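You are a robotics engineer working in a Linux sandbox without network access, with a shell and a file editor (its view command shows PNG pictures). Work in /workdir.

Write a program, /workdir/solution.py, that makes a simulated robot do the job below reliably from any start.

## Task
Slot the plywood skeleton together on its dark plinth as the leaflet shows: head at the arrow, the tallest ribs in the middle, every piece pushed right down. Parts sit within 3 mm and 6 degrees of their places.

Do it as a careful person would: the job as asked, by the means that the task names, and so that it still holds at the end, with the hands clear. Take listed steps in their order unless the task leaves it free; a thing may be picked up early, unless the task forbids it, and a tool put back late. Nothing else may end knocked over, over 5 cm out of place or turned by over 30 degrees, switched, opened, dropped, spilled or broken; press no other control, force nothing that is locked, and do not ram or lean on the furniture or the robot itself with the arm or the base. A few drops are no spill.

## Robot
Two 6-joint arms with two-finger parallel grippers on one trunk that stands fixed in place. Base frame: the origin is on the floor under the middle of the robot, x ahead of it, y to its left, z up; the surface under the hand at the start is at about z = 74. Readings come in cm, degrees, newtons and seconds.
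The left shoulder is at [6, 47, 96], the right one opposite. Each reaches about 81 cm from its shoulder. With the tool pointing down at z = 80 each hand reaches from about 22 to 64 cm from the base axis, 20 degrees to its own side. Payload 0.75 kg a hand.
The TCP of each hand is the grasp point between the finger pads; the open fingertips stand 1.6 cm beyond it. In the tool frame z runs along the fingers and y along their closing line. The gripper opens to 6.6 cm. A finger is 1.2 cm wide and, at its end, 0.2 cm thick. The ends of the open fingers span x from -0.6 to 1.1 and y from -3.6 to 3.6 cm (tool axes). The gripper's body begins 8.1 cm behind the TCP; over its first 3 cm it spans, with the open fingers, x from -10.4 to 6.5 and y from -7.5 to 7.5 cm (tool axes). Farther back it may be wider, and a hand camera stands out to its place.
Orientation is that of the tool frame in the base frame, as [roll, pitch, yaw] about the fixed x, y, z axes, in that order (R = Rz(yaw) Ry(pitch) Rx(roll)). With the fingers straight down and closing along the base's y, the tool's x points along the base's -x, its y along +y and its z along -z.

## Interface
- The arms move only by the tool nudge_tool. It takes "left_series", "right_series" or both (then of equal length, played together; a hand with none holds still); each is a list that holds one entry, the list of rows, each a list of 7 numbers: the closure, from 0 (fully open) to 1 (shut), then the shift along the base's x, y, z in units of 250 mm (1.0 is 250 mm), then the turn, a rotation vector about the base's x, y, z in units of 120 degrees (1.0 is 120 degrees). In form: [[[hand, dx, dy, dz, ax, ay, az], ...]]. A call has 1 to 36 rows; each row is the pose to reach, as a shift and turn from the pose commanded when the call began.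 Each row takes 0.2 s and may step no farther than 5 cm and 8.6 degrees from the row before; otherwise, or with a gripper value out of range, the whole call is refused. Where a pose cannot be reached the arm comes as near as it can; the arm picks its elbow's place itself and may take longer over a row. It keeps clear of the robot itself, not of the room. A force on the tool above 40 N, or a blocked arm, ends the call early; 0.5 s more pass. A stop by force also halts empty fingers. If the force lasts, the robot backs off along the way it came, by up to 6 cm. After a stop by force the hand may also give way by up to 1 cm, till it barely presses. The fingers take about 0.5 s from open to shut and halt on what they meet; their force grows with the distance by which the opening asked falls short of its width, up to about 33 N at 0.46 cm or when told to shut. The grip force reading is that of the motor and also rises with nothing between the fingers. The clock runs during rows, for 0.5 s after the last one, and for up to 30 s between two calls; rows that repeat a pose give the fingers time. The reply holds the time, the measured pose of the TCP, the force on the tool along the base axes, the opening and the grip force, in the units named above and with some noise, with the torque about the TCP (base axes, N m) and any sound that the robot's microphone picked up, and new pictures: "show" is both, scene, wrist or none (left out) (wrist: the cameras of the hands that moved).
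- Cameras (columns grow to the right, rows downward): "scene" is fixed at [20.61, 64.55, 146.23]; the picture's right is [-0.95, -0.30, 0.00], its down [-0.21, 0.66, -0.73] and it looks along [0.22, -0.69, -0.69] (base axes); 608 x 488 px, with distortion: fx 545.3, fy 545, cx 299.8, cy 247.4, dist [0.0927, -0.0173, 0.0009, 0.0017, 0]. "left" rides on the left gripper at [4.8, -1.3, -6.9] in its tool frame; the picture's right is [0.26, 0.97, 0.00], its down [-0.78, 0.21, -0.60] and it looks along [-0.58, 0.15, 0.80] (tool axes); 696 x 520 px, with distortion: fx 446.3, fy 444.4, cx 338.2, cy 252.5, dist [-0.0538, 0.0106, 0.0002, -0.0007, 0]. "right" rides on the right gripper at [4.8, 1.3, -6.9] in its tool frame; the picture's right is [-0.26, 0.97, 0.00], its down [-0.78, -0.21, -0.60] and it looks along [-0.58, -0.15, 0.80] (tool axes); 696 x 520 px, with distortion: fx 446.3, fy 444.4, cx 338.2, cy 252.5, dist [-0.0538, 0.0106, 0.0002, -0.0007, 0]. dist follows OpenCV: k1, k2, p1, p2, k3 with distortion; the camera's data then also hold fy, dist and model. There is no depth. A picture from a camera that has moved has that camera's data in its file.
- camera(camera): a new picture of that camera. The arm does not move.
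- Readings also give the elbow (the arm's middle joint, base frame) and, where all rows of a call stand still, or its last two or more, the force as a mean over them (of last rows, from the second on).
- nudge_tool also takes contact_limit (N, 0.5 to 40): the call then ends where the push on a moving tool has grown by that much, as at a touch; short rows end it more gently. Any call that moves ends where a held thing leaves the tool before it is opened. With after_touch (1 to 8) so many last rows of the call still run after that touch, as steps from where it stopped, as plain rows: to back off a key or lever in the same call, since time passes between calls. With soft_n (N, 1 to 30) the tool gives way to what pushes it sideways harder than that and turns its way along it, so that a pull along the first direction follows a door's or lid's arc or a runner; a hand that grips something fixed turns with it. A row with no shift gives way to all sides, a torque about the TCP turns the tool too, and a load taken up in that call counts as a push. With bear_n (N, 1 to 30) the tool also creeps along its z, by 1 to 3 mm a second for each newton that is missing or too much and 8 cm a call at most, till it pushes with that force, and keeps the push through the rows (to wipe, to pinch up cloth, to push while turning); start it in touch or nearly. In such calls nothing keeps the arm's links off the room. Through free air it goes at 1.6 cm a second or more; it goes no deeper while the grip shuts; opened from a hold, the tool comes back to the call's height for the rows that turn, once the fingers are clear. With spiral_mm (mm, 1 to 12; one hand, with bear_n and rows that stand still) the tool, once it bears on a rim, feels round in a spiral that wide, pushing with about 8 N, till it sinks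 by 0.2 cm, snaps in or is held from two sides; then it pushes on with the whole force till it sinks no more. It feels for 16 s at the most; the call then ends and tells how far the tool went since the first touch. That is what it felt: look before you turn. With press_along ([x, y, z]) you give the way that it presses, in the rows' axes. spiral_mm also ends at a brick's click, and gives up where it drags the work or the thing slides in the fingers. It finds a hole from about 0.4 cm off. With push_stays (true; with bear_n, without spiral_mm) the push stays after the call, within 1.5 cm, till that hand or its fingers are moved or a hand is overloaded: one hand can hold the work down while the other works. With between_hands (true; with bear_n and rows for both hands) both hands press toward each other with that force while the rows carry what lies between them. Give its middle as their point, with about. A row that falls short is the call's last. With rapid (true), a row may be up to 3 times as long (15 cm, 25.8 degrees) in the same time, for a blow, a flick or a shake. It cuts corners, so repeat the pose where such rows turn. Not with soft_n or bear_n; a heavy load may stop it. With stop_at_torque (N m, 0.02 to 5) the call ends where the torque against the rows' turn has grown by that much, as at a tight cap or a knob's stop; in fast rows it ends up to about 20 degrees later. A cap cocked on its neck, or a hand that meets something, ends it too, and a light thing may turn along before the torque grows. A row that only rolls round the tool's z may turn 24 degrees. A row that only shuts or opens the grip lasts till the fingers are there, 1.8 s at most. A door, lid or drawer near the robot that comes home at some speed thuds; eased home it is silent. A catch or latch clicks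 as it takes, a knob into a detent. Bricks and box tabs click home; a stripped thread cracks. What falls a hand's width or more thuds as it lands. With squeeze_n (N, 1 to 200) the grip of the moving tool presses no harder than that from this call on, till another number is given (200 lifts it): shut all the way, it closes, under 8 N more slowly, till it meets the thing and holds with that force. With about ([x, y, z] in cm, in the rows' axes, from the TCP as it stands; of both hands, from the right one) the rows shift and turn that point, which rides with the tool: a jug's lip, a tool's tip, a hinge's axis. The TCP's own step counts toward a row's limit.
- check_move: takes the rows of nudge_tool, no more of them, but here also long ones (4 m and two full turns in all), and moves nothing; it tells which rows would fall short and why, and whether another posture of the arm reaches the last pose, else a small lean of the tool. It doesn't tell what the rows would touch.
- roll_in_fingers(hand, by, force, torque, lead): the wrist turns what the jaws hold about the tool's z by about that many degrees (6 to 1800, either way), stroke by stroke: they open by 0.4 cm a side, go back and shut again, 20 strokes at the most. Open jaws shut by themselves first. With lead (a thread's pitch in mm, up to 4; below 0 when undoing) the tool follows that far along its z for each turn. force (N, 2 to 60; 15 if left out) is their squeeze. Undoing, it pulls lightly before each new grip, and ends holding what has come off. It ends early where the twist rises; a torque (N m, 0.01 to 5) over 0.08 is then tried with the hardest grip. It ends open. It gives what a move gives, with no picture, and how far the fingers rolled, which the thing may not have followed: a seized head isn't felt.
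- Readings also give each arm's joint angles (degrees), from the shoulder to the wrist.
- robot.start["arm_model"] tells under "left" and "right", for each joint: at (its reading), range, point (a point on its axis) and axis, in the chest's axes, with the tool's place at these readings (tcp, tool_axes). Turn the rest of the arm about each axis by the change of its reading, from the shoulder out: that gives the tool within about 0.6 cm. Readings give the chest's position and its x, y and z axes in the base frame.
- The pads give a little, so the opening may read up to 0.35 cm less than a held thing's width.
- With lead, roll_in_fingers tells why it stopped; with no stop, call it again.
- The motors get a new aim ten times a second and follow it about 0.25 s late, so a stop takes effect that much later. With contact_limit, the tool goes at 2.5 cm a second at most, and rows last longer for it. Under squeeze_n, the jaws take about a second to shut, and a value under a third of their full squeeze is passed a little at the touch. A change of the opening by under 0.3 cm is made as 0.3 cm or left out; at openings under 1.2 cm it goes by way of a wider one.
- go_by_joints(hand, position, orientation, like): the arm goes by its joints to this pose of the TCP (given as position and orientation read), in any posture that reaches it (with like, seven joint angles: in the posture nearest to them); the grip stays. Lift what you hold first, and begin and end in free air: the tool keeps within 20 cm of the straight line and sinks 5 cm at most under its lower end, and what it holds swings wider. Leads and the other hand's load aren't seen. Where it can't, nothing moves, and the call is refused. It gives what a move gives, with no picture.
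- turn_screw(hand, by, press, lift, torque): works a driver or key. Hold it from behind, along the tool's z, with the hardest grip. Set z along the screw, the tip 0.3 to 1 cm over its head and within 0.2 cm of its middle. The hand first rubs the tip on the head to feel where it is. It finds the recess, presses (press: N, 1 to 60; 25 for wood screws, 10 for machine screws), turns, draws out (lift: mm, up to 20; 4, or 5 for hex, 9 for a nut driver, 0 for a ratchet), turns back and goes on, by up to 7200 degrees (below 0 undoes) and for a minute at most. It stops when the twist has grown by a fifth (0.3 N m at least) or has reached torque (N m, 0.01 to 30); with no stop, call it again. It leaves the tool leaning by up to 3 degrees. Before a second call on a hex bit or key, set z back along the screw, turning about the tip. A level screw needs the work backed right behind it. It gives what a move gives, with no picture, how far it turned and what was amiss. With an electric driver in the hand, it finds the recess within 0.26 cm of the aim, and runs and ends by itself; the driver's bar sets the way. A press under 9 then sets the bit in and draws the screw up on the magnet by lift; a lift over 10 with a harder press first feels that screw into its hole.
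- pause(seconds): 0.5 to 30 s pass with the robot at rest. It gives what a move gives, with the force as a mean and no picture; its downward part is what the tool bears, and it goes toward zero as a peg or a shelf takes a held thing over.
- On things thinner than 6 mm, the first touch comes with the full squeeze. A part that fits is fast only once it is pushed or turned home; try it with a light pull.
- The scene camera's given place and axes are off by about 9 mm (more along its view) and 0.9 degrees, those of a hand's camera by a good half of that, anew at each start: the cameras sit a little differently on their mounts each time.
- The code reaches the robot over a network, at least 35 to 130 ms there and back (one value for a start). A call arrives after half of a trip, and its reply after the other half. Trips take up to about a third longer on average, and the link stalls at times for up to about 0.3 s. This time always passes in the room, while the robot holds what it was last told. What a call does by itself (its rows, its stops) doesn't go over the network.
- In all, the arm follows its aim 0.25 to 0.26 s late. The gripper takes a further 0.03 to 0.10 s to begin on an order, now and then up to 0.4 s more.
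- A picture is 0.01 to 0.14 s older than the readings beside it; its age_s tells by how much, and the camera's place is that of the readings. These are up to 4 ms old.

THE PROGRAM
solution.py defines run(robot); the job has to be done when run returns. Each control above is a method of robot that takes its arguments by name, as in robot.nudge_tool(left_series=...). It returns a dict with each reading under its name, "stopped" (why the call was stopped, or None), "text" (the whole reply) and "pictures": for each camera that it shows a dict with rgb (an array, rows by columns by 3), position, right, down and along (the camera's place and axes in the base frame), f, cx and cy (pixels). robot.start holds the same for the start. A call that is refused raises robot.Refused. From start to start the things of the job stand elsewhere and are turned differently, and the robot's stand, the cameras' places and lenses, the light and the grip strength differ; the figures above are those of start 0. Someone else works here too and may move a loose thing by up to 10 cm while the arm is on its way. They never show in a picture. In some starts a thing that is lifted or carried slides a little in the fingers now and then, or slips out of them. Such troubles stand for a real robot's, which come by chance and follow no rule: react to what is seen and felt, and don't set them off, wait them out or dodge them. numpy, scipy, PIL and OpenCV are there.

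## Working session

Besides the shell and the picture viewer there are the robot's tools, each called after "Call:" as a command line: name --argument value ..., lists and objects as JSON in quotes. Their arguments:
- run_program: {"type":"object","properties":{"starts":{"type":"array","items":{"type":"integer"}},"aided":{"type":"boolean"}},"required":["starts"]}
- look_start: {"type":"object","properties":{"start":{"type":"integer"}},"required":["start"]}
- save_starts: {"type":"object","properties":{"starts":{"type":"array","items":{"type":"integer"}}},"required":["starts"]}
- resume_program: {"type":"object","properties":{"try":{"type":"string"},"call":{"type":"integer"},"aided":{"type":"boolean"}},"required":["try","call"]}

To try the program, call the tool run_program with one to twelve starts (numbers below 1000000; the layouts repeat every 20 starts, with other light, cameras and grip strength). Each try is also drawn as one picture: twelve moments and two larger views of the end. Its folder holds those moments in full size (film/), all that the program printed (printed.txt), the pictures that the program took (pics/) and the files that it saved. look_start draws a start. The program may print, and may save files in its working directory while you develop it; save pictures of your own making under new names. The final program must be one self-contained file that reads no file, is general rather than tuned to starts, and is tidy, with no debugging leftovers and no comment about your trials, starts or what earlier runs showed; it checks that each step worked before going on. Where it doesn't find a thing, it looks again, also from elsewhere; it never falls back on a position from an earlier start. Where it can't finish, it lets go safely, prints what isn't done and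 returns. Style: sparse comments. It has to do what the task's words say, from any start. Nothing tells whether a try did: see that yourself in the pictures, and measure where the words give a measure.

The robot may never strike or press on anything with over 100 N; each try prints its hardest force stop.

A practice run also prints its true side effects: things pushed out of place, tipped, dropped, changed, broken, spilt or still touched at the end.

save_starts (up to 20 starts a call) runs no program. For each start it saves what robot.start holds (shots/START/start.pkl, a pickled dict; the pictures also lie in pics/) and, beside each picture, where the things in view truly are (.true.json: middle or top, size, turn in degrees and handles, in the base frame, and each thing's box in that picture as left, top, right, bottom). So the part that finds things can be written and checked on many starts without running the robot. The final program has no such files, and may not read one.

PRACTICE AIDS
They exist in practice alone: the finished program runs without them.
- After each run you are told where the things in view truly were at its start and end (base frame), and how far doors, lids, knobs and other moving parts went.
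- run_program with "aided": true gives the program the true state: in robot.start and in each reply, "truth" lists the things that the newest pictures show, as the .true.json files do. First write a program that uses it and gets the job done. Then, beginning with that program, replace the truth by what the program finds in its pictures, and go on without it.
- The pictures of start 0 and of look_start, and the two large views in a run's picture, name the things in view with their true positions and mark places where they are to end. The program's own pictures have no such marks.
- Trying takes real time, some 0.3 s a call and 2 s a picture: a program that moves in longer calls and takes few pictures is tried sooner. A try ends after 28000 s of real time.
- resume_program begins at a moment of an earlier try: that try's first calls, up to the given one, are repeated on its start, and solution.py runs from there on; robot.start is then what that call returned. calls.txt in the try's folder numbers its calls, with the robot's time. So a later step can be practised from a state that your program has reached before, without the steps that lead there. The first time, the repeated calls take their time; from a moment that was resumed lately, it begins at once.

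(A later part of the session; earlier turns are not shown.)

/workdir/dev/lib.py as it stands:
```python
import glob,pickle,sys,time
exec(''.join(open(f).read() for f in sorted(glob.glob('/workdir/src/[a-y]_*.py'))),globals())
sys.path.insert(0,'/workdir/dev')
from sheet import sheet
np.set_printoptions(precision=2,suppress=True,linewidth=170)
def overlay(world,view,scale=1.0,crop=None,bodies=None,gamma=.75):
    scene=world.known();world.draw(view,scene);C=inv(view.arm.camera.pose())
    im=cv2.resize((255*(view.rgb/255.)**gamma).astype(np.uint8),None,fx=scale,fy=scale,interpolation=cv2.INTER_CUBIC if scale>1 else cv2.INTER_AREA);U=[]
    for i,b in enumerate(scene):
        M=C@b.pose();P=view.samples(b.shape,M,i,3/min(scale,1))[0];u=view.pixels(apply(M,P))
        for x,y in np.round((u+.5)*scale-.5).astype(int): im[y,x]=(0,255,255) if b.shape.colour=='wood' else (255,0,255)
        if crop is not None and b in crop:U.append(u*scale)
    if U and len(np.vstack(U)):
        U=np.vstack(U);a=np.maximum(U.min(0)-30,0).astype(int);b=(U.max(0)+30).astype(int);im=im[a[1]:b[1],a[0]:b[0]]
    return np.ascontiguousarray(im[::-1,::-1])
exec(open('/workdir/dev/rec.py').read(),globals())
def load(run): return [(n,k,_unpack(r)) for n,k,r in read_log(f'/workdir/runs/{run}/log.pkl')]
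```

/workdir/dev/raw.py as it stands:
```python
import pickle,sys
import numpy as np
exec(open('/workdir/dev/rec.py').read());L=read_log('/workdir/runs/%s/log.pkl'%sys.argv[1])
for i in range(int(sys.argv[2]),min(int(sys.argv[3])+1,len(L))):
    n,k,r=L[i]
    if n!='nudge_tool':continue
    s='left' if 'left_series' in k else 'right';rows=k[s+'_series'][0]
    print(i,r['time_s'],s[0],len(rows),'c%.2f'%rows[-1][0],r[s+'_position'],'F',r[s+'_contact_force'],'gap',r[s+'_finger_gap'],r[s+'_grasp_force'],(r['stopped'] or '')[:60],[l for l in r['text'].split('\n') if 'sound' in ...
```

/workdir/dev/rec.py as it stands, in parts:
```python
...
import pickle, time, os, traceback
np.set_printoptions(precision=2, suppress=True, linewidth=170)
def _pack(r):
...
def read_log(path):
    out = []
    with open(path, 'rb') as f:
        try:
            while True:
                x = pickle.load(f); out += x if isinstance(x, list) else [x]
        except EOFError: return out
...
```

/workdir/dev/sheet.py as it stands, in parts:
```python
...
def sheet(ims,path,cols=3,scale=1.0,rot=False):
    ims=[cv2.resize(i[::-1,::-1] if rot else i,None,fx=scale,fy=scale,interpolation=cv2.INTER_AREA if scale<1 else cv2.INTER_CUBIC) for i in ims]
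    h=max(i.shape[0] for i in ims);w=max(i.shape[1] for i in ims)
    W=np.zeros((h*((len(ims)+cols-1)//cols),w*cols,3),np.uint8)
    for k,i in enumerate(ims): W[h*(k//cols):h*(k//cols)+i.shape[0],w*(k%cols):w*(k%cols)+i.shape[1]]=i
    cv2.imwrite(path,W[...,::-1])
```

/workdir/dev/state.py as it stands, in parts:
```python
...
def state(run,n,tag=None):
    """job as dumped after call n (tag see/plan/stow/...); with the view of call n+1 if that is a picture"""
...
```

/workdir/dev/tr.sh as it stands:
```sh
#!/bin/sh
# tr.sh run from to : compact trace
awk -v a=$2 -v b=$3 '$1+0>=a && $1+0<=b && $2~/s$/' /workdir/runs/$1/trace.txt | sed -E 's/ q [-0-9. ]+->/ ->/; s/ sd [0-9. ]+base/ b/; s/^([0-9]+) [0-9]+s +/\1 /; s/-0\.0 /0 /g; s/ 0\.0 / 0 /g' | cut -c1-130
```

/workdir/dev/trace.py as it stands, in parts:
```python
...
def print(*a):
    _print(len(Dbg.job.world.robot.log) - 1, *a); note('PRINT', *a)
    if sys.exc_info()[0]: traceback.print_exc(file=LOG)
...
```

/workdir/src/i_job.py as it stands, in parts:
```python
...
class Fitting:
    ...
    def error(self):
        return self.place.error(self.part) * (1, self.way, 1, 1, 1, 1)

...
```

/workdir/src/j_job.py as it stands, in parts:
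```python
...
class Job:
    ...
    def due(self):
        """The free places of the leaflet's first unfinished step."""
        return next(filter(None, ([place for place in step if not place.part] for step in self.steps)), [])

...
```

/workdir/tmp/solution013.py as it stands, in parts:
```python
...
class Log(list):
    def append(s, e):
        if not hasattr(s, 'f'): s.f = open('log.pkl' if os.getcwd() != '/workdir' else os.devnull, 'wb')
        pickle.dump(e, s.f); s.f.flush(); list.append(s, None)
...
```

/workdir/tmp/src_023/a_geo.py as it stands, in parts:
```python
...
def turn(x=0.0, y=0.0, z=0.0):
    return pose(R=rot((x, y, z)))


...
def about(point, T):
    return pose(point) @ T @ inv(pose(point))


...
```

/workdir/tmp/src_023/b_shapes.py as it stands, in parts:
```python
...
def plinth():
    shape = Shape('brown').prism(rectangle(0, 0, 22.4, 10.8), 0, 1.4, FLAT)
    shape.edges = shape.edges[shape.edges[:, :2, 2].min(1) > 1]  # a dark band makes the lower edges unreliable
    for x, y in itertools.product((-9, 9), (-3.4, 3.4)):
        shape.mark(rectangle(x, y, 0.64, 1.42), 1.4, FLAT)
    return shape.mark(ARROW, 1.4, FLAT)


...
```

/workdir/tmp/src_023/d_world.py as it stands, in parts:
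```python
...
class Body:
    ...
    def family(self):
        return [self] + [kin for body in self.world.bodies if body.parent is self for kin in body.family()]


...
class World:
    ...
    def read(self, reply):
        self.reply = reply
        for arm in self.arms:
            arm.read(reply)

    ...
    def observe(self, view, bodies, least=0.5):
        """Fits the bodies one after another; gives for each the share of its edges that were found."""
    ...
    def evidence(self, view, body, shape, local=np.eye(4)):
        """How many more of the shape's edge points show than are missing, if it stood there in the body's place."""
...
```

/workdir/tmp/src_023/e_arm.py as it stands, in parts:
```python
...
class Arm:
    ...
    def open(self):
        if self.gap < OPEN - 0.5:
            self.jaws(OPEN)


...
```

```bash
cd /workdir; cat > tmp/z1.py <<'E'
exec(open('dev/state.py').read())
ims=[]
for run,n in (('024_start41',334),('024_start27',395),('024_start28',329)):
    job,v=state(run,n);w=job.world;p=job.held;fam=[b for b in job.plinth.family()]
    w.observe(v,fam);a=overlay(w,v,4,[p]);s=w.observe(v,[p]);pl=job.due()[0]
    print(s[p],[q.error(p) for q in job.due()],w.evidence(v,p,p.shape),w.evidence(v,p,p.shape,about((0,0,3.6),turn(y=4))),w.evidence(v,p,p.shape,about((0,0,3.6),turn(y=-4))))
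    ims.append(a)
sheet([cv2.resize(i,(400,int(400*i.shape[0]/i.shape[1]))) for i in ims],'tmp/a.png',3,1.0)
E
python tmp/z1.py; cat dev/sheet.py
```

```text
0.7714285714285715 [array([ -0.02, -13.92,   1.83,   0.95,   4.83,  -0.28]), array([-0.03,  0.08,  1.86,  0.95,  4.83, -0.28])] 20 13 19
0.8787878787878788 [array([-0.06,  0.02,  1.83, -0.7 ,  4.26,  0.92]), array([-0.11, 14.02,  1.89, -0.7 ,  4.26,  0.92])] 27 21 11
0.8709677419354839 [array([ 0.03, -0.02,  1.92,  0.4 ,  0.28, -0.14]), array([ 0.06, 13.98,  1.99,  0.4 ,  0.28, -0.14])] 21 20 17
import sys,pickle,numpy as np,cv2
def pics(run,tag=None,side=None):
    out=[]
    for e in pickle.load(open(run+'/log.pkl','rb')):
        for c,p in e['r'].get('pictures',{}).items():
            if (tag is None or e['tag']==tag) and (side is None or c==side): out.append((e,c,p))
    return out
def sheet(ims,path,cols=3,scale=1.0,rot=False):
    ims=[cv2.resize(i[::-1,::-1] if rot else i,None,fx=scale,fy=scale,interpolation=cv2.INTER_AREA if scale<1 else cv2.INTER_CUBIC) for i in ims]
    h=max(i.shape[0] for i in ims);w=max(i.shape[1] for i in ims)
    W=np.zeros((h*((len(ims)+cols-1)//cols),w*cols,3),np.uint8)
    for k,i in enumerate(ims): W[h*(k//cols):h*(k//cols)+i.shape[0],w*(k%cols):w*(k%cols)+i.shape[1]]=i
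    cv2.imwrite(path,W[...,::-1])
```

View /workdir/tmp/a.png

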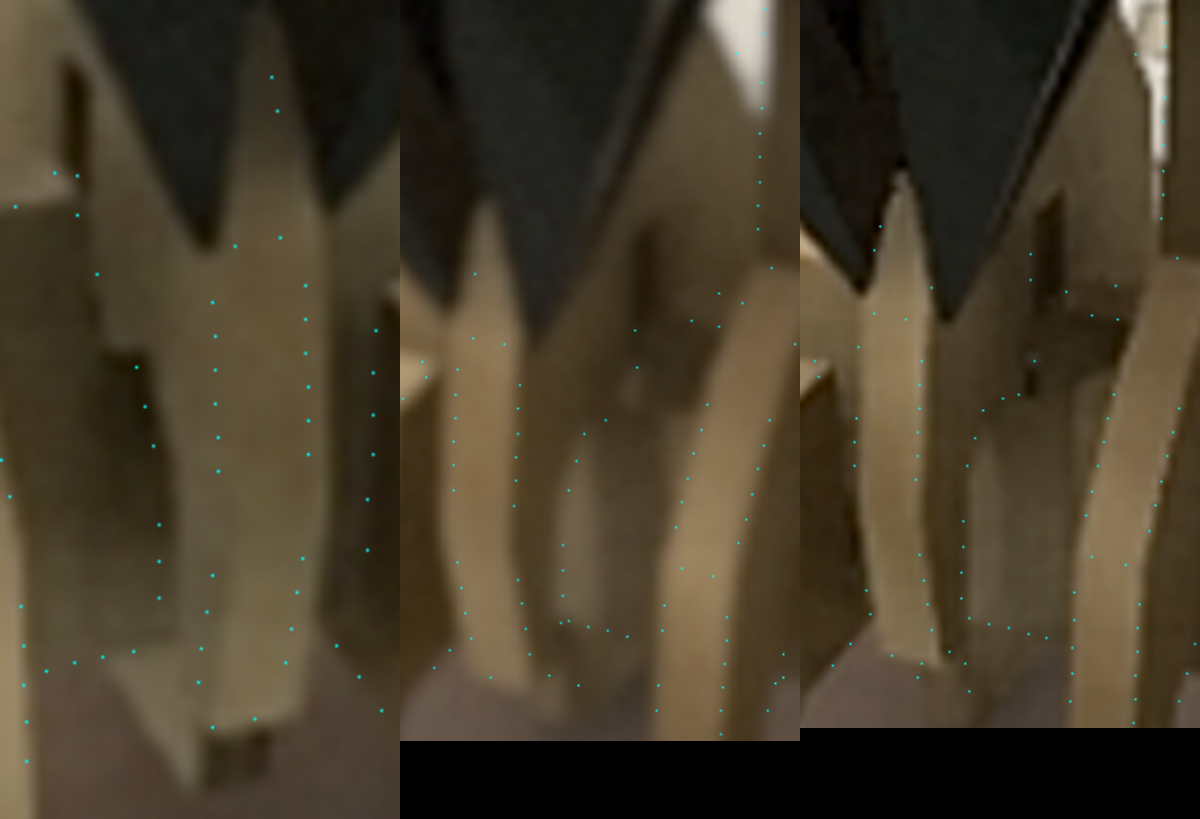

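```bash
cd /workdir; grep -l "slipped out\|leaves the tool\|left the tool" runs/0[12]*/trace.txt runs/0[12]*/printed.txt 2>/dev/null; for r in $(grep -l "slipped out\|no longer\|was stopped" runs/01[3-9]*/trace.txt runs/02*/trace.txt); do echo $r; grep -B4 -m1 "PRINT.*\(slipped\|stopped\)" $r | cut -c1-170 | grep "PICK\|PRINT\|gap"; done
```

```text
runs/010_start14/trace.txt
runs/010_start3/trace.txt
runs/013_start4/trace.txt
runs/023_start16/trace.txt
runs/023_start21/trace.txt
runs/010_start14/printed.txt
runs/010_start3/printed.txt
runs/013_start4/printed.txt
runs/015_start4/printed.txt
runs/017_start4/printed.txt
runs/023_start16/printed.txt
runs/023_start21/printed.txt
runs/013_start4/trace.txt
runs/023_start16/trace.txt
313 562s PICK short rib L w1.4(0.0,7.3)t25 c0.5
320 576s PRINT Trouble: the left arm was stopped: stopped in row 8 (left hand): the held thing left the tool; the commanded pose is now the measured one.
runs/023_start17/trace.txt
448 786s PRINT Trouble: the right arm was stopped: out of reach.
runs/023_start21/trace.txt
525 927s PRINT Trouble: the right arm was stopped: stopped in row 1 (right hand): the held thing left the tool; the commanded pose is now the measured one.
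runs/024_start28/trace.txt
520 927s  gap 0.48 -1.1 0.0 0.2 |0.0 -0.4 0.0
522 937s PRINT Trouble: the right arm was stopped: out of reach.
```

```bash
cd /workdir; python dev/raw.py 023_start16 316 321; tail -4 runs/013_start4/trace.txt | cut -c1-200; grep -n "slipped" runs/015_start4/printed.txt runs/017_start4/printed.txt | cut -c1-200; python - <<'E'
import glob,re,pickle
exec(open('/workdir/dev/rec.py').read().replace('np.set_printoptions','#'))
# finger gap and grip force through each edge-grip carry
for f in sorted(glob.glob('runs/023*/trace.txt')):
    T=open(f).read();L=read_log(f.replace('trace.txt','log.pkl'));out=[]
    for m in re.finditer(r'(\d+) \d+s PICK (\w+) rib (\w) w1.4.*?t(\d+).*\n(?:.*\n)*?(\d+) \d+s (?: gap|PRINT)',T):
        s='left' if m[3]=='L' else 'right';g=[]
        for n,k,r in L[int(m[5])-1:int(m[5])+22]:
            if n=='nudge_tool' and s+'_series' in k:
                if k[s+'_series'][0][-1][0]<1:break
                g.append(r[s+'_finger_gap']);F=r[s+'_grasp_force']
        out.append('%s t%s %.2f>%.2f>%.2f'%(m[2],m[4],g[0],g[min(2,len(g)-1)],g[-1]))
    print(f[5:16],F,'; '.join(out))
E
```

```text
316 569.0 l 2 c0.60 [27.86, 17.84, 87.49] F [1.2, -0.5, -3.1] gap 2.7 0.1  []
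317 570.5 l 4 c0.60 [27.77, 17.73, 86.22] F [1.3, -1.2, 6.2] gap 2.7 0.0  []
318 572.7 l 6 c0.60 [27.91, 17.88, 83.68] F [3.3, 0.2, 5.1] gap 2.7 0.1  []
319 573.8 l 2 c1.00 [27.9, 17.93, 83.6] F [0.2, 0.2, -0.6] gap 1.26 25.0  []
320 576.5 l 8 c1.00 [27.66, 17.81, 86.76] F [2.0, -1.2, 2.6] gap 0.0 20.0 stopped in row 8 (left hand): the held thing left the tool;  []
321 577.6 l 2 c1.00 [27.64, 17.8, 86.79] F [1.1, -2.3, -4.1] gap 0.0 19.6  []
    ~~~~~~~~~^^^^^^^^^^^^^^^^^^^^^^^^^^^^^^^^^^^^^^^^^^^^^^^^^^^^^^^^^^^^^
  File "solution.py", line 817, in play
    raise Trouble(f'the {self.side} arm was stopped: {reply["stopped"] or "out of reach"}')
<run_path>.Trouble: the left arm was stopped: stopped in row 6 (left hand): the held thing left the tool; the commanded pose is now the measured oneTraceback (most recent call last):
  File "<stdin>", line 13, in <module>
NameError: name 'F' is not defined. Did you mean: 'f'?
```

```bash
cd /workdir; python - <<'E'
import glob,re,pickle,numpy as np
exec(open('/workdir/dev/rec.py').read())
for f in sorted(glob.glob('runs/023*/trace.txt')):
    T=open(f).read();L=read_log(f.replace('trace.txt','log.pkl'));out=[];F=0
    for m in re.finditer(r'(\d+) \d+s PICK (\w+) rib (\w) w1.4.*?t(\d+).*\n(?:.*\n)*?(\d+) \d+s (?: gap|PRINT)',T):
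        s='left' if m[3]=='L' else 'right';g=[]
        for n,k,r in L[int(m[5])-1:int(m[5])+22]:
            if n=='nudge_tool' and s+'_series' in k:
                if k[s+'_series'][0][-1][0]<1:break
                g.append(r[s+'_finger_gap']);F=r[s+'_grasp_force']
        out.append('%s t%s %.2f>%.2f>%.2f'%(m[2][:5],m[4],g[0],g[min(2,len(g)-1)],g[-1]))
    print(f[5:16],F,'; '.join(out))
E
ls dev; cat dev/slides.py | head -30
```

```text
023_start15 0 
023_start16 25.3 talle t15 1.22>1.21>1.21; talle t25 1.22>1.22>1.22; tall t10 1.22>1.22>1.22; tall t30 1.24>1.24>1.24; short t5 1.25>1.25>1.25; short t25 1.26>0.00>0.00; short t25 1.26>1.26>1.26
023_start17 33.1 talle t20 1.20>1.20>1.20; talle t20 1.22>1.22>1.22; tall t15 1.22>1.22>1.22; tall t20 1.22>1.22>1.22; short t10 1.25>1.25>1.25; short t15 1.25>1.25>1.25
023_start18 33.2 talle t30 1.20>1.20>1.20; talle t30 1.20>1.20>1.20; tall t25 1.20>1.20>1.20; tall t25 1.20>1.20>1.20; short t20 1.23>1.23>1.23; short t20 1.23>1.23>1.23
023_start19 27.0 talle t10 1.22>1.20>1.20; talle t30 1.22>1.22>1.22; tall t5 1.22>1.22>1.22; tall t15 1.22>1.22>1.22; short t0 1.25>1.25>1.25; short t20 1.25>1.25>1.25
023_start20 30.3 talle t20 1.21>1.21>1.21; talle t45 1.21>1.21>1.21; tall t15 1.22>1.21>1.22; tall t20 1.21>1.21>1.21; short t10 1.24>1.24>1.24; short t25 1.24>1.24>1.24
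023_start21 21.1 talle t10 1.22>1.22>1.22; talle t40 1.22>1.22>1.22; tall t5 1.22>1.22>1.22; tall t10 1.22>1.22>1.25; short t5 1.25>1.25>1.28; short t10 1.25>1.25>1.25
023_start22 0 
023_start23 31.9 talle t10 1.22>1.19>1.22; talle t20 1.22>1.22>1.22; tall t5 1.22>1.22>1.22; tall t25 1.22>1.22>1.22; short t0 1.25>1.25>1.25; short t20 1.25>1.25>1.25
023_start24 0 
arm1.py
base.py
blocks.py
cal14.py
cs.py
dump.py
e1.py
e2.py
e3.py
e4.py
e5.py
e6.py
e7.py
fingerfit.py
fric0.py
glides.py
kin.py
kinfit0.py
lib.py
mk.sh
models0.py
off.py
offsurvey.py
raw.py
rec.py
redump.py
shapefit.py
sheet.py
slides.py
state.py
synth.py
tr.sh
trace.py
vis0.py
import sys,re,glob,numpy as np
def vec(s): return np.array([float(x) for x in s.replace('|',' ').split()[:6]])
for pat in sys.argv[1:]:
  for f in sorted(glob.glob(f'/workdir/runs/{pat}/trace.txt')):
    out=[];last=None;n=0
    for l in open(f):
        if 'PICK' in l: what=' '.join(l.split()[3:-1]);last=None;n+=1;k=0
        if '->' in l and ' mv' in l: last=vec(l.split('->')[1])
        elif ' see ' in l and ' err ' in l and last is not None:
            v=vec(l.split(' err ')[1].split(' s')[0]);d=v-last;k+=1
            if (abs(d[:3]).max()>(5 if k<=2 else 2.5) or abs(d[3:]).max()>3.5) and last[2]>(12 if 'legs' in what else 25): out.append(f'#{n} {what} @{l.split()[0]} k{k} {np.round(d,0).astype(int)}')
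            last=v
    print(f.split('/')[-2],n,'; '.join(out))
```

```bash
cd /workdir; python dev/slides.py '01[4-9]*' '02*' | sed 's/ w0.6/ f/g; s/ w1.4/ E/g; s/ w5.0/ E/g; s/([-0-9.,]*)//g; s/  */ /g' | cut -c1-420
```

```text
023_start15 0 
023_start16 20 #2 pair of legs L ft10 @87 k7 [ 2 -1 4 0 0 0]; #2 pair of legs L ft10 @119 k21 [2 0 4 2 0 0]; #13 shortest rib L ft45 @449 k7 [ 0 -1 3 0 0 0]
023_start17 19 #4 tallest rib L Et20 @136 k1 [ 0 1 -7 0 0 1]; #7 tall rib R Et20 @243 k7 [2 0 4 0 0 0]
023_start18 18 #2 pair of legs R ft25 @91 k7 [0 3 4 1 0 0]
023_start19 17 #1 pair of legs R ft0 @62 k7 [2 2 4 0 0 0]; #4 tallest rib R Et10 @143 k1 [-2 0 -6 0 0 0]; #9 short rib L Et20 @293 k7 [ 0 -4 3 0 -1 -1]
023_start20 16 #1 pair of legs R ft0 @64 k7 [ 0 5 4 0 0 -1]; #2 pair of legs L ft20 @102 k8 [ 1 -1 3 -1 0 0]; #6 tall rib R Et15 @226 k7 [1 0 3 0 0 0]; #8 short rib R Et10 @312 k7 [3 0 5 1 0 0]; #16 skull half L ft10 @590 k8 [0 2 5 0 0 0]; #16 skull half L ft10 @607 k15 [-3 -1 0 0 0 0]
023_start21 15 #8 short rib R Et5 @269 k7 [3 2 4 0 0 0]; #15 neck crosspiece R Et25 @506 k9 [ 2 -2 6 4 0 -1]; #15 neck crosspiece R Et25 @510 k12 [-3 -4 -3 0 0 0]
023_start22 0 
023_start23 18 #1 pair of legs L ft0 @68 k7 [ 2 -2 4 -1 0 0]; #9 short rib R Et20 @318 k7 [2 2 7 0 0 1]; #11 shortest rib L ft25 @396 k1 [ 0 0 -1 0 4 0]; #18 skull half L ft5 @624 k1 [-1 -1 -6 0 1 0]
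023_start24 0 
024_start25 21 #3 backbone L ft30 @107 k2 [ 0 0 -13 0 2 0]; #4 tallest rib R ft10 @131 k1 [-1 -2 -3 0 4 0]; #7 tall rib R ft25 @236 k7 [1 3 5 0 0 0]; #21 skull half L ft15 @653 k7 [ 2 2 4 2 -2 -1]
024_start27 20 #2 pair of legs L ft20 @142 k7 [ 1 -2 3 -1 0 0]; #11 shortest rib L ft15 @403 k7 [ 2 -2 5 2 -5 -1]; #20 skull half L ft5 @751 k7 [-3 0 1 -1 0 2]
024_start28 16 #10 shortest rib L ft15 @337 k7 [ 2 -3 3 1 -4 0]; #10 shortest rib L ft15 @340 k9 [1 0 3 0 0 0]; #13 shortest rib R ft-25 @468 k4 [-1 -1 -3 0 0 0]
024_start29 19 #11 shortest rib R ft25 @311 k1 [-1 0 -2 0 5 0]; #12 shortest rib L ft50 @351 k7 [ 2 -3 4 -1 0 0]; #15 tail bone R ft0 @461 k10 [1 3 1 1 1 1]; #17 skull half L ft25 @540 k8 [ 0 0 5 0 -1 -1]
024_start32 19 #10 shortest rib L ft15 @315 k7 [ 2 -3 4 0 -2 -1]; #11 shortest rib R ft15 @362 k7 [1 3 7 1 2 0]
024_start39 7 #2 pair of legs R ft10 @85 k7 [2 1 4 0 0 0]; #7 tall rib R ft-10 @371 k21 [ 2 3 3 0 -2 0]; #7 tall rib R ft-10 @382 k27 [-3 -3 -4 0 1 0]
024_start41 11 #9 short rib R ft20 @271 k7 [1 4 4 1 2 1]; #9 short rib R ft20 @272 k8 [ 1 0 -2 0 7 0]; #11 shortest rib R ft15 @342 k7 [ 4 3 3 0 -2 1]; #11 shortest rib R ft15 @343 k8 [-2 0 1 -3 -4 0]
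```

```bash
cd /workdir; for r in 013_start4 015_start4 017_start4 013_start* ; do :; done; for r in runs/013_start4 runs/015_start4 runs/017_start4; do echo $r; ls $r | tr '\n' ' '; grep -h "left the tool" $r/printed.txt | cut -c1-160 | head -2; grep -h PICK $r/trace.txt $r/printed.txt | tail -2 | cut -c1-100;  grep -c PICK $r/trace.txt; done; ls runs | tr '\n' ' '; grep -l "left the tool" runs/*/calls.txt runs/*/printed.txt | tr '\n' ' '
```

```text
runs/013_start4
calls.txt film film.png log.pkl pics printed.txt see solution.py trace.txt <run_path>.Trouble: the left arm was stopped: stopped in row 6 (left hand): the held thing left the tool; the commanded pose is now the measured one
217 316s PICK tall rib Le(0,9)t10 c0.3
    Dbg.move = None; note('PICK', show(m)); old(job, m, *a); note(' gap %.2f' % m.arm.gap, E6(untwis
7
runs/015_start4
calls.txt film film.png printed.txt solution.py 340.8 [34.47, 25.85, 101.04] 0.0 stopped in row 36 (left hand): the held thing left the tool; the commanded pose is now the measured one
runs/017_start4
calls.txt film film.png pics printed.txt solution.py 376.6 [32.13, 26.58, 99.19] 0.0 stopped in row 18 (left hand): the held thing left the tool; the commanded pose is now the measured one
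002_start4 003_start0 004_start14 005_start14 005_start9 006_start14 007_start14 008_start10 008_start2 008_start5 008_start9 009_start14 009_start3 010_start14 010_start3 010_start9 011_start0 011_start14 011_start3 011_start5 011_start7 011_start9 012_start7 013_start1 013_start10 013_start11 013_start12 013_start13 013_start2 013_start3 013_start4 013_start6 013_start8 014_start4 015_start4 016_start4 017_start4 018_start4 019_start4 020_start13 021_start13 022_start13 023_start15 023_start16 023_start17 023_start18 023_start19 023_start20 023_start21 023_start22 023_start23 023_start24 024_start25 024_start27 024_start28 024_start29 024_start32 024_start39 024_start41 runs/006_start14/printed.txt runs/010_start14/printed.txt runs/010_start3/printed.txt runs/013_start4/printed.txt runs/015_start4/printed.txt runs/017_start4/printed.txt runs/023_start16/printed.txt runs/023_start21/printed.txt grep: runs/015_start4/trace.txt: No such file or directory
grep: runs/015_start4/trace.txt: No such file or directory
grep: runs/017_start4/trace.txt: No such file or directory
grep: runs/017_start4/trace.txt: No such file or directory
```

```bash
cd /workdir; for s in "28 515 523" "28 598 632" "25 484 491"; do set -- $s; dev/tr.sh 024_start$1 $2 $3 | cut -c1-100; grep -A14 "^\($2\|$3\|522\|606\|490\) .*PRINT" runs/024_start$1/trace.txt | grep "line [0-9]*, in" | sed 's/.*, in //' | tr '\n' ' '; echo; done; python - <<'E'
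import numpy as np
exec(open('/workdir/dev/rec.py').read())
L=read_log('runs/024_start28/log.pkl')
for n in (522,606):
    print(n,L[n][0],len(L[n][1]['right_series'][0]),L[n-1][2].get('right_joint angles'),L[n][2]['right_joint angles'],[l for l in L[n][2]['text'].split('\n') if 'reach' in l])
print(L[0][2]['arm_model']['right']['range'])
E
```

```text
515 see l 699
520 gap 0.48 -1.1 0 0.2 |0.0 -0.4 0.0
520 PUT rack 0 10.8
521 mv15 lag -2.2 -0.9 3.5 -> -2.4 -3.7 27.8 |-10.3 0.2 0.1
521 vantage yaw 7 dip 42 dist 33
522 PRINT Trouble: the right arm was stopped: out of reach.
522 STOW
523 PUT rack 0 12.6
work build <lambda> _ run work build <lambda> _ run 
598 mv1 lag 0.8 -1.3 0.4 -> 0.8 -4.3 13.4 |-10.3 -0.2 -0.1
599 mv1 lag 0.4 -1.0 0.6 -> 0.4 -4.0 13.6 |-10.3 -0.1 -0.2
600 mv5 lag 0.3 -3.1 3.3 -> 0.1 0.6 7.9 |-10.7 -0.1 0.1
601 see r X777 err -0.4 0.8 8.1 |-10.5 -0.1 0.1 b 28.48 -7.00 4.3
602 mv6 lag 0.7 0.1 1.1 -> 0.8 0.7 0.7 |-0.1 -0.1 0.4
603 see r X77- err 0.4 0.8 0.7 |-0.1 -0.1 0.5 b 28.50 -7.00 4.2
603 vantage yaw 127 dip 28 dist 27
606 mv3 lag 1.0 -0.5 -0.1 -> 2.0 -0.8 13.4 |-0.2 -0.2 0.3
606 PRINT Trouble: the right arm was stopped: out of reach.
606 STOW
607 PUT rack 0 12.6
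608 mv17 lag -0.7 1.0 -0.5 -> -0.9 -1.7 23.6 |-9.5 0.2 0.1
608 vantage yaw 95 dip 28 dist 33
610 see l 7-9 err -1.4 -1.3 22.3 |-9.8 0.2 0.1 b 27.95 24.80 -3.2
611 see r 989 err -1.2 -1.4 21.5 |-9.9 0.3 0.1 b 27.97 24.82 -3.2
612 mv1 lag 0.5 -0.8 0.6 -> 0.4 -3.5 14.1 |-9.9 0.2 0.2
613 see l 7-9 err 0.4 -3.4 14.2 |-9.9 0.2 0.2 b 27.97 24.83 -3.2
614 see r 999 err 0.4 -3.6 13.7 |-9.9 0.3 0.1 b 27.97 24.83 -3.2
615 mv1 lag 0.6 -0.8 -0.6 -> 0.7 -3.7 12.4 |-10.2 -0.1 -0.2
616 mv1 lag 1.1 -1.0 0 -> 1.4 -3.9 13.1 |-10.3 -0.4 -0.3
617 mv1 lag -0.9 0.7 0.5 -> -1.1 -2.1 13.5 |-9.9 0.3 0.3
618 mv1 lag -0.3 0.7 -1.1 -> -0.4 -2.0 11.9 |-9.9 0.1 -0.4
619 mv1 lag -0.4 -0.2 -0.8 -> -0.5 -3.0 12.3 |-10.1 0.2 0.6
620 mv5 lag 1.0 -3.8 2.9 -> 1.5 0 7.5 |-10.7 -0.6 -0.1
621 see r 989 err 1.2 -1.1 8.1 |-12.0 -0.1 -0.5 b 28.00 24.84 -3.1
622 mv1 lag 0.4 -1.7 -0.8 -> 0.6 5.3 3.8 |-10.1 -0.2 0.1
623 see r 989 err 1.0 -1.3 4.3 |-11.0 -0.1 -0.8 b 28.02 25.42 -2.9
624 mv1 lag -1.4 -1.1 -0.2 -> -1.3 8.9 4.3 |-10.0 -0.2 -0.2
625 see r XX8 err -1.2 7.9 4.8 |-11.3 0.7 0.1 b 28.02 25.42 -2.9
627 mv2 lag 1.5 0.4 0.3 -> 0.8 9.0 13.8 |-11.2 -0.1 -0.2
627 PRINT Trouble while putting back: the right camera finds no place to look from.
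628 mv15 lag 0.9 2.5 1.5 -> 271.8 -129.7 28.1 |-11.1 0 -0.1
629 mv7 lag 0.7 -2.0 2.0 -> 272.3 -134.8 -1.3 |-11.4 -0.3 -0.2
630 STOCK
work build <lambda> _ run work build <lambda> _ run 
486 see l 98-9888988-897 err 0.2 0 -0.1 |-0.6 0 -0.5 sunk -0.2 b 43.87 -4.56 -87.7
486 PICK neck crosspiece L w0.6(-1.5,1.2)t10 c2.0
489 see l 8-9
490 PRINT Trouble: the left arm cannot reach there.
490 STOW
490 STOCK
work build <lambda> _ pick 
522 nudge_tool 34 [47.5, 42.6, 0.0, 61.3, -1.1, 76.1, 52.8] [109.1, 8.5, 0.0, 99.5, -17.0, 79.2, 93.9] ["right hand out of reach, approached as far as the arm can: row 24 (row 24: the arm would meet the robot's body; short by 1.1 cm and 1.0 degrees)"]Traceback (most recent call last):
  File "<stdin>", line 5, in <module>
KeyError: 'right_series'
```

```bash
cd /workdir; dev/tr.sh 024_start29 515 700 | cut -c1-112 | grep -v "mv1 " | head -120
```

```text
518 gap 0.48 1.3 0 0 |0.0 -0.2 0.0
518 PUT plinth -13.4 -1.4
520 mv25 lag 2.2 2.6 1.7 -> -7.8 -6.1 40.7 |0.6 0.5 0.6
520 vantage yaw -12 dip 28 dist 27
523 see l 98-9---9-7-8--99 err -7.2 -6.2 41.7 |0.7 0.1 0.5 sunk 0.1 b 47.59 -13.54 -99.2
524 see r 989989888999--87 err -7.4 -6.0 41.7 |0.7 -0.1 0.5 sunk 0.5 b 47.58 -13.53 -99.3
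525 mv2 lag -1.1 -1.7 -0.1 -> 1.9 -0.8 28.5 |0.1 -0.3 -0.0
526 see l 98-9-----9-8--87 err 2.0 -1.0 28.5 |0.2 -0.3 -0.1 sunk 0.3 b 47.58 -13.52 -99.3
527 see r 999999998999--87 err 2.1 -0.8 28.6 |0.2 -0.3 -0.1 sunk 0.5 b 47.58 -13.52 -99.2
530 mv3 lag -0.2 -0.6 1.7 -> 0.6 -0.2 19.2 |0.4 -0.1 -0.5
531 see r 999999888999--97 err 0.3 -0.5 19.3 |0 0 -0.4 sunk 0.2 b 47.62 -13.54 -99.3
533 mv4 lag 1.4 -0.4 2.3 -> 0.2 1.5 9.8 |0.6 -0.1 -0.5
534 see r 999998998999--87 err -0.2 1.7 9.9 |0.8 -0.2 -0.8 sunk 0.4 b 47.60 -13.53 -99.3
535 mv2 lag 0 0.7 -0.3 -> -0.7 -0.1 5.2 |-0.1 0.2 0.1
536 see r 999999899999--98 err -0.9 1.4 10.1 |0 -5.6 0.7 sunk 1.0 b 47.62 -13.54 -99.2
538 mv4 lag 0.7 0 0.5 -> -0.5 2.5 29.4 |-0.1 -5.6 0.6
538 vantage yaw 88 dip 42 dist 27
540 see l 98-9-------8--X8 err 0 2.9 34.3 |0.3 -6.3 -0.2 sunk 1.2 b 47.65 -13.52 -99.1
541 see r 99-989-9-9-9--89 err 0 2.7 33.8 |0.3 -6.3 -0.2 sunk 0.5 b 47.67 -13.53 -99.1
542 mv3 lag 0.4 2.1 0.1 -> -2.2 0.2 28.5 |0.1 0.1 0.4
543 see l 99-8-7-9-9-8--78 err -2.2 0.3 28.4 |0.2 0 0.3 sunk 0.4 b 47.66 -13.53 -99.1
544 see r 98-998-9-9-8--98 err -1.9 0.5 27.7 |0.1 0 0.4 sunk 0.2 b 47.66 -13.52 -99.1
549 mv4 lag 0.8 -1.6 1.4 -> 1.5 0.1 19.0 |0.3 -0.2 0.1
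550 see r 99-988-9-9-8--98 err 1.1 0 21.0 |0.2 2.2 -0.3 sunk 0.4 b 47.65 -13.53 -99.3
551 mv3 lag 1.2 -1.9 2.2 -> 1.7 0.5 18.7 |0.0 -0.1 -0.0
552 mv2 lag 0.8 -1.5 1.3 -> 1.4 -0.1 16.8 |0.0 -0.1 -0.0
555 mv7 lag 2.9 -3.3 12.3 -> 2.8 2.4 19.9 |0.9 -0.9 -0.0
556 see r 98-9-X-7-7-8--98 err 1.8 2.0 26.9 |1.6 -14.9 0.5 sunk 1.1 b 47.67 -13.50 -99.2
559 mv6 lag 0.3 -1.0 0.7 -> -9.3 -12.7 39.2 |2.0 -1.2 0.0
560 see l 98-8-9-9-9-8--98 err -8.9 -13.3 39.1 |1.9 -1.6 0.1 sunk 1.3 b 47.64 -13.50 -99.3
561 see r 99-988-9-9-9--99 err -8.6 -13.1 38.8 |1.8 -1.8 0.1 sunk 0.4 b 47.64 -13.51 -99.2
562 mv2 lag -0.4 1.0 0 -> -12.4 -15.1 33.7 |1.2 -0.7 0.1
563 mv3 lag -0.4 -0.7 1.6 -> -9.4 -13.2 33.5 |1.1 -1.1 0.0
564 mv2 lag 0.6 0.3 0 -> -11.1 -12.9 38.6 |1.6 -1.1 0.4
565 mv2 lag 0.4 -0.2 -3.0 -> -10.6 -13.1 35.6 |1.6 -1.1 0.1
566 mv2 lag 0.6 0.4 1.1 -> -11.2 -12.9 39.7 |2.0 -1.1 0.4
566 PRINT Trouble: the skull half cannot be held over its place with this grip.
566 STOW
567 PUT rack 1.2 12.6
569 mv19 lag -0.3 -1.0 -1.9 -> -0.5 -3.7 21.9 |-10.1 0.4 0.6
569 vantage yaw 87 dip 28 dist 27
571 see l 88 err -1.8 -3.8 20.6 |-10.0 0.5 0.8 b 33.63 10.70 -1.5
572 see r 97 err -1.5 -3.8 19.9 |-10.0 0.3 0.8 b 33.72 10.74 -1.4
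574 see l 88 err -0.1 -2.5 14.0 |-10.0 0 0.0 b 33.72 10.75 -1.4
575 see r 98 err -0.2 -2.6 13.6 |-10.0 0 0 b 33.73 10.75 -1.4
576 mv5 lag 1.3 -3.5 3.2 -> 1.5 0.5 7.9 |-10.3 -0.6 0.0
577 see r 99 err 1.6 0.9 7.9 |-8.5 0 0.2 b 33.73 10.77 -1.3
578 mv6 lag 2.4 -0.5 1.6 -> 2.2 0.3 1.3 |-0.2 -0.3 0.4
579 see r 98 err 2.7 -0.4 1.3 |-2.0 -0.1 0.4 b 33.72 10.84 -1.3
580 mv3 lag 2.5 -0.4 2.8 -> 2.4 -0.4 -0.2 |-0.2 0 0.3
583 see r 98 err 2.2 -0.2 -0.3 |0.8 -0.1 0.1 b 33.75 10.81 -1.2
583 STOCK
606 CHECK faults [] worst 0.5 0.5 0.4 |0.2 0.2 1.6 at [11 13 12 13 13  6]
624 names views 18 margin [1227 1242] least [228 243]
624 racks ['s+', 's+'] [np.float64(0.9705882352941176), np.float64(0.9705882352941176)]
624 PICK skull half L w0.6(-2.9,1.9)t30 c1.6
626 see l 88
633 gap 0.53 0.4 0 0 |0.0 0.1 0.0
633 PUT plinth -13.4 -1.4
634 mv28 lag 1.1 2.4 0.8 -> -2.6 0.6 39.8 |1.1 0.1 -0.3
634 vantage yaw 8 dip 28 dist 22
636 see l 98-8-------7--98 err -2.6 0.5 40.0 |0.4 -0.2 -0.7 sunk 0.3 b 47.64 -13.51 -99.1
637 see r 99-889-8-8-9--88 err -2.3 0.4 39.8 |0.3 -0.3 -0.6 sunk 0.1 b 47.61 -13.49 -99.1
638 mv2 lag -1.4 0.3 -2.2 -> 0 -1.5 26.2 |-0.6 0.2 -0.1
639 see l 97-8-----9----98 err -0.3 -1.2 26.4 |-0.5 0.2 -0.1 sunk 0.2 b 47.60 -13.50 -99.1
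640 see r 99-889-8-8-9--88 err 0 -1.4 26.1 |-0.5 0.2 -0.1 sunk 0.2 b 47.61 -13.51 -99.1
646 mv4 lag 1.8 -0.2 3.0 -> -0.1 2.0 20.5 |0.4 0 0.3
647 see r 98-889-9-8-9--87 err -0.4 2.3 20.1 |0.3 0.2 0.4 sunk 0.2 b 47.59 -13.52 -99.1
648 mv2 lag 0.9 -0.3 -0.3 -> 0.1 0.2 16.2 |0.3 0 0.0
650 mv3 lag 1.1 -0.2 0.8 -> 0 0.3 8.2 |0.4 0.1 -0.0
651 see r 98-889-8-8-9--98 err -0.3 1.0 8.4 |0.9 0 0.3 sunk -0.1 b 47.57 -13.53 -99.2
652 mv2 lag 0.5 0.7 -0.7 -> -0.8 0.5 4.8 |0.3 0 0.2
653 see r 98-889-9-8-9--99 err -0.1 0.3 4.9 |0.4 0 0.3 sunk 0.1 b 47.58 -13.51 -99.2
655 see r 98-889-9-8-9--79 err -0.3 0.6 2.7 |0.2 0.1 0.3 sunk 0.1 b 47.58 -13.50 -99.2
657 see r 99-889-9-8-9--89 err 0 0.4 2.4 |0.1 0.1 0.3 sunk 0.2 b 47.58 -13.51 -99.2
660 see r 98-889-9-9-9--79 err -0.1 0 0 |2.4 -3.3 0.2 sunk 0.7 b 47.61 -13.51 -99.2
660 PICK skull half R w0.6(-1.3,2.0)t30 c3.1
664 see r 99
669 gap 0.48 0.7 0 0 |0.0 0.1 0.0
669 PUT plinth -13.4 1.4
670 mv27 lag 0.7 -0.6 3.3 -> 6.7 -4.3 42.3 |0.5 -0.3 0.1
670 vantage yaw -26 dip 28 dist 27
673 see r -9------------999 err 6.2 -4.9 40.4 |0.4 -0.2 -0.2 sunk -0.3 b 47.65 -13.57 -99.0
674 see l 97-9-8-9-9-9--899 err 6.3 -5.1 40.4 |0.6 -0.2 -0.2 sunk -0.6 b 47.67 -13.55 -99.1
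675 mv2 lag -1.6 -1.0 -4.0 -> 1.3 -1.3 24.6 |-0.4 -0.4 0.2
676 see r -9------------998 err 1.3 -1.6 24.6 |-0.5 -0.2 0.2 sunk -0.3 b 47.68 -13.55 -99.1
677 see l 95-9-9-9-9-9--898 err 1.2 -1.6 24.7 |-0.4 -0.3 0.2 sunk -0.5 b 47.67 -13.54 -99.1
681 mv4 lag -0.8 -0.4 -2.7 -> 0.5 -0.7 14.8 |-0.2 -0.2 0.0
682 see l 96-9-8-9-9-9--898 err 0.4 -0.5 14.7 |0.7 -0.6 0.1 sunk -1.1 b 47.70 -13.53 -99.1
684 mv3 lag -1.5 -0.9 -7.4 -> 1.2 -1.1 0.2 |-0.2 -0.7 -0.0
685 see l 98-8-8-8-9-9--899 err 0.4 0.1 0 |0.3 -0.1 0.4 sunk -1.2 b 47.67 -13.56 -99.1
688 see l 97-8-9-9-9-9--699 err -0.2 -0.1 0.4 |4.8 -3.5 2.6 sunk -0.9 b 47.68 -13.54 -99.1
689 vantage yaw -9 dip 28 dist 18
689 vantage yaw -41 dip 28 dist 27
694 vantage yaw -14 dip 28 dist 15
694 vantage yaw -31 dip 58 dist 15
699 CHECK faults ['skull half'] worst 1.6 1.7 0.9 |3.1 5.5 1.3 at [13 14 13 13 14 13]
699 STOW
699 STOCK
```

```bash
cd /workdir; ls; wc -l src/*.py; cat dev/mk.sh
```

```text
__pycache__
dev
pics
runs
shots
solution.py
src
start0
tmp
   95 src/a_geo.py
  192 src/b_shapes.py
  169 src/c_view.py
  197 src/d_world.py
  227 src/e_arm.py
  242 src/f_find.py
  203 src/g_room.py
  158 src/h_plan.py
  218 src/i_job.py
  158 src/j_job.py
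 1859 total
#!/bin/sh
cd /workdir; cat src/[a-y]_*.py dev/rec.py dev/dump.py dev/trace.py > solution.py; for x in "$@"; do echo "$x" >> solution.py; done; python -m py_compile solution.py
```

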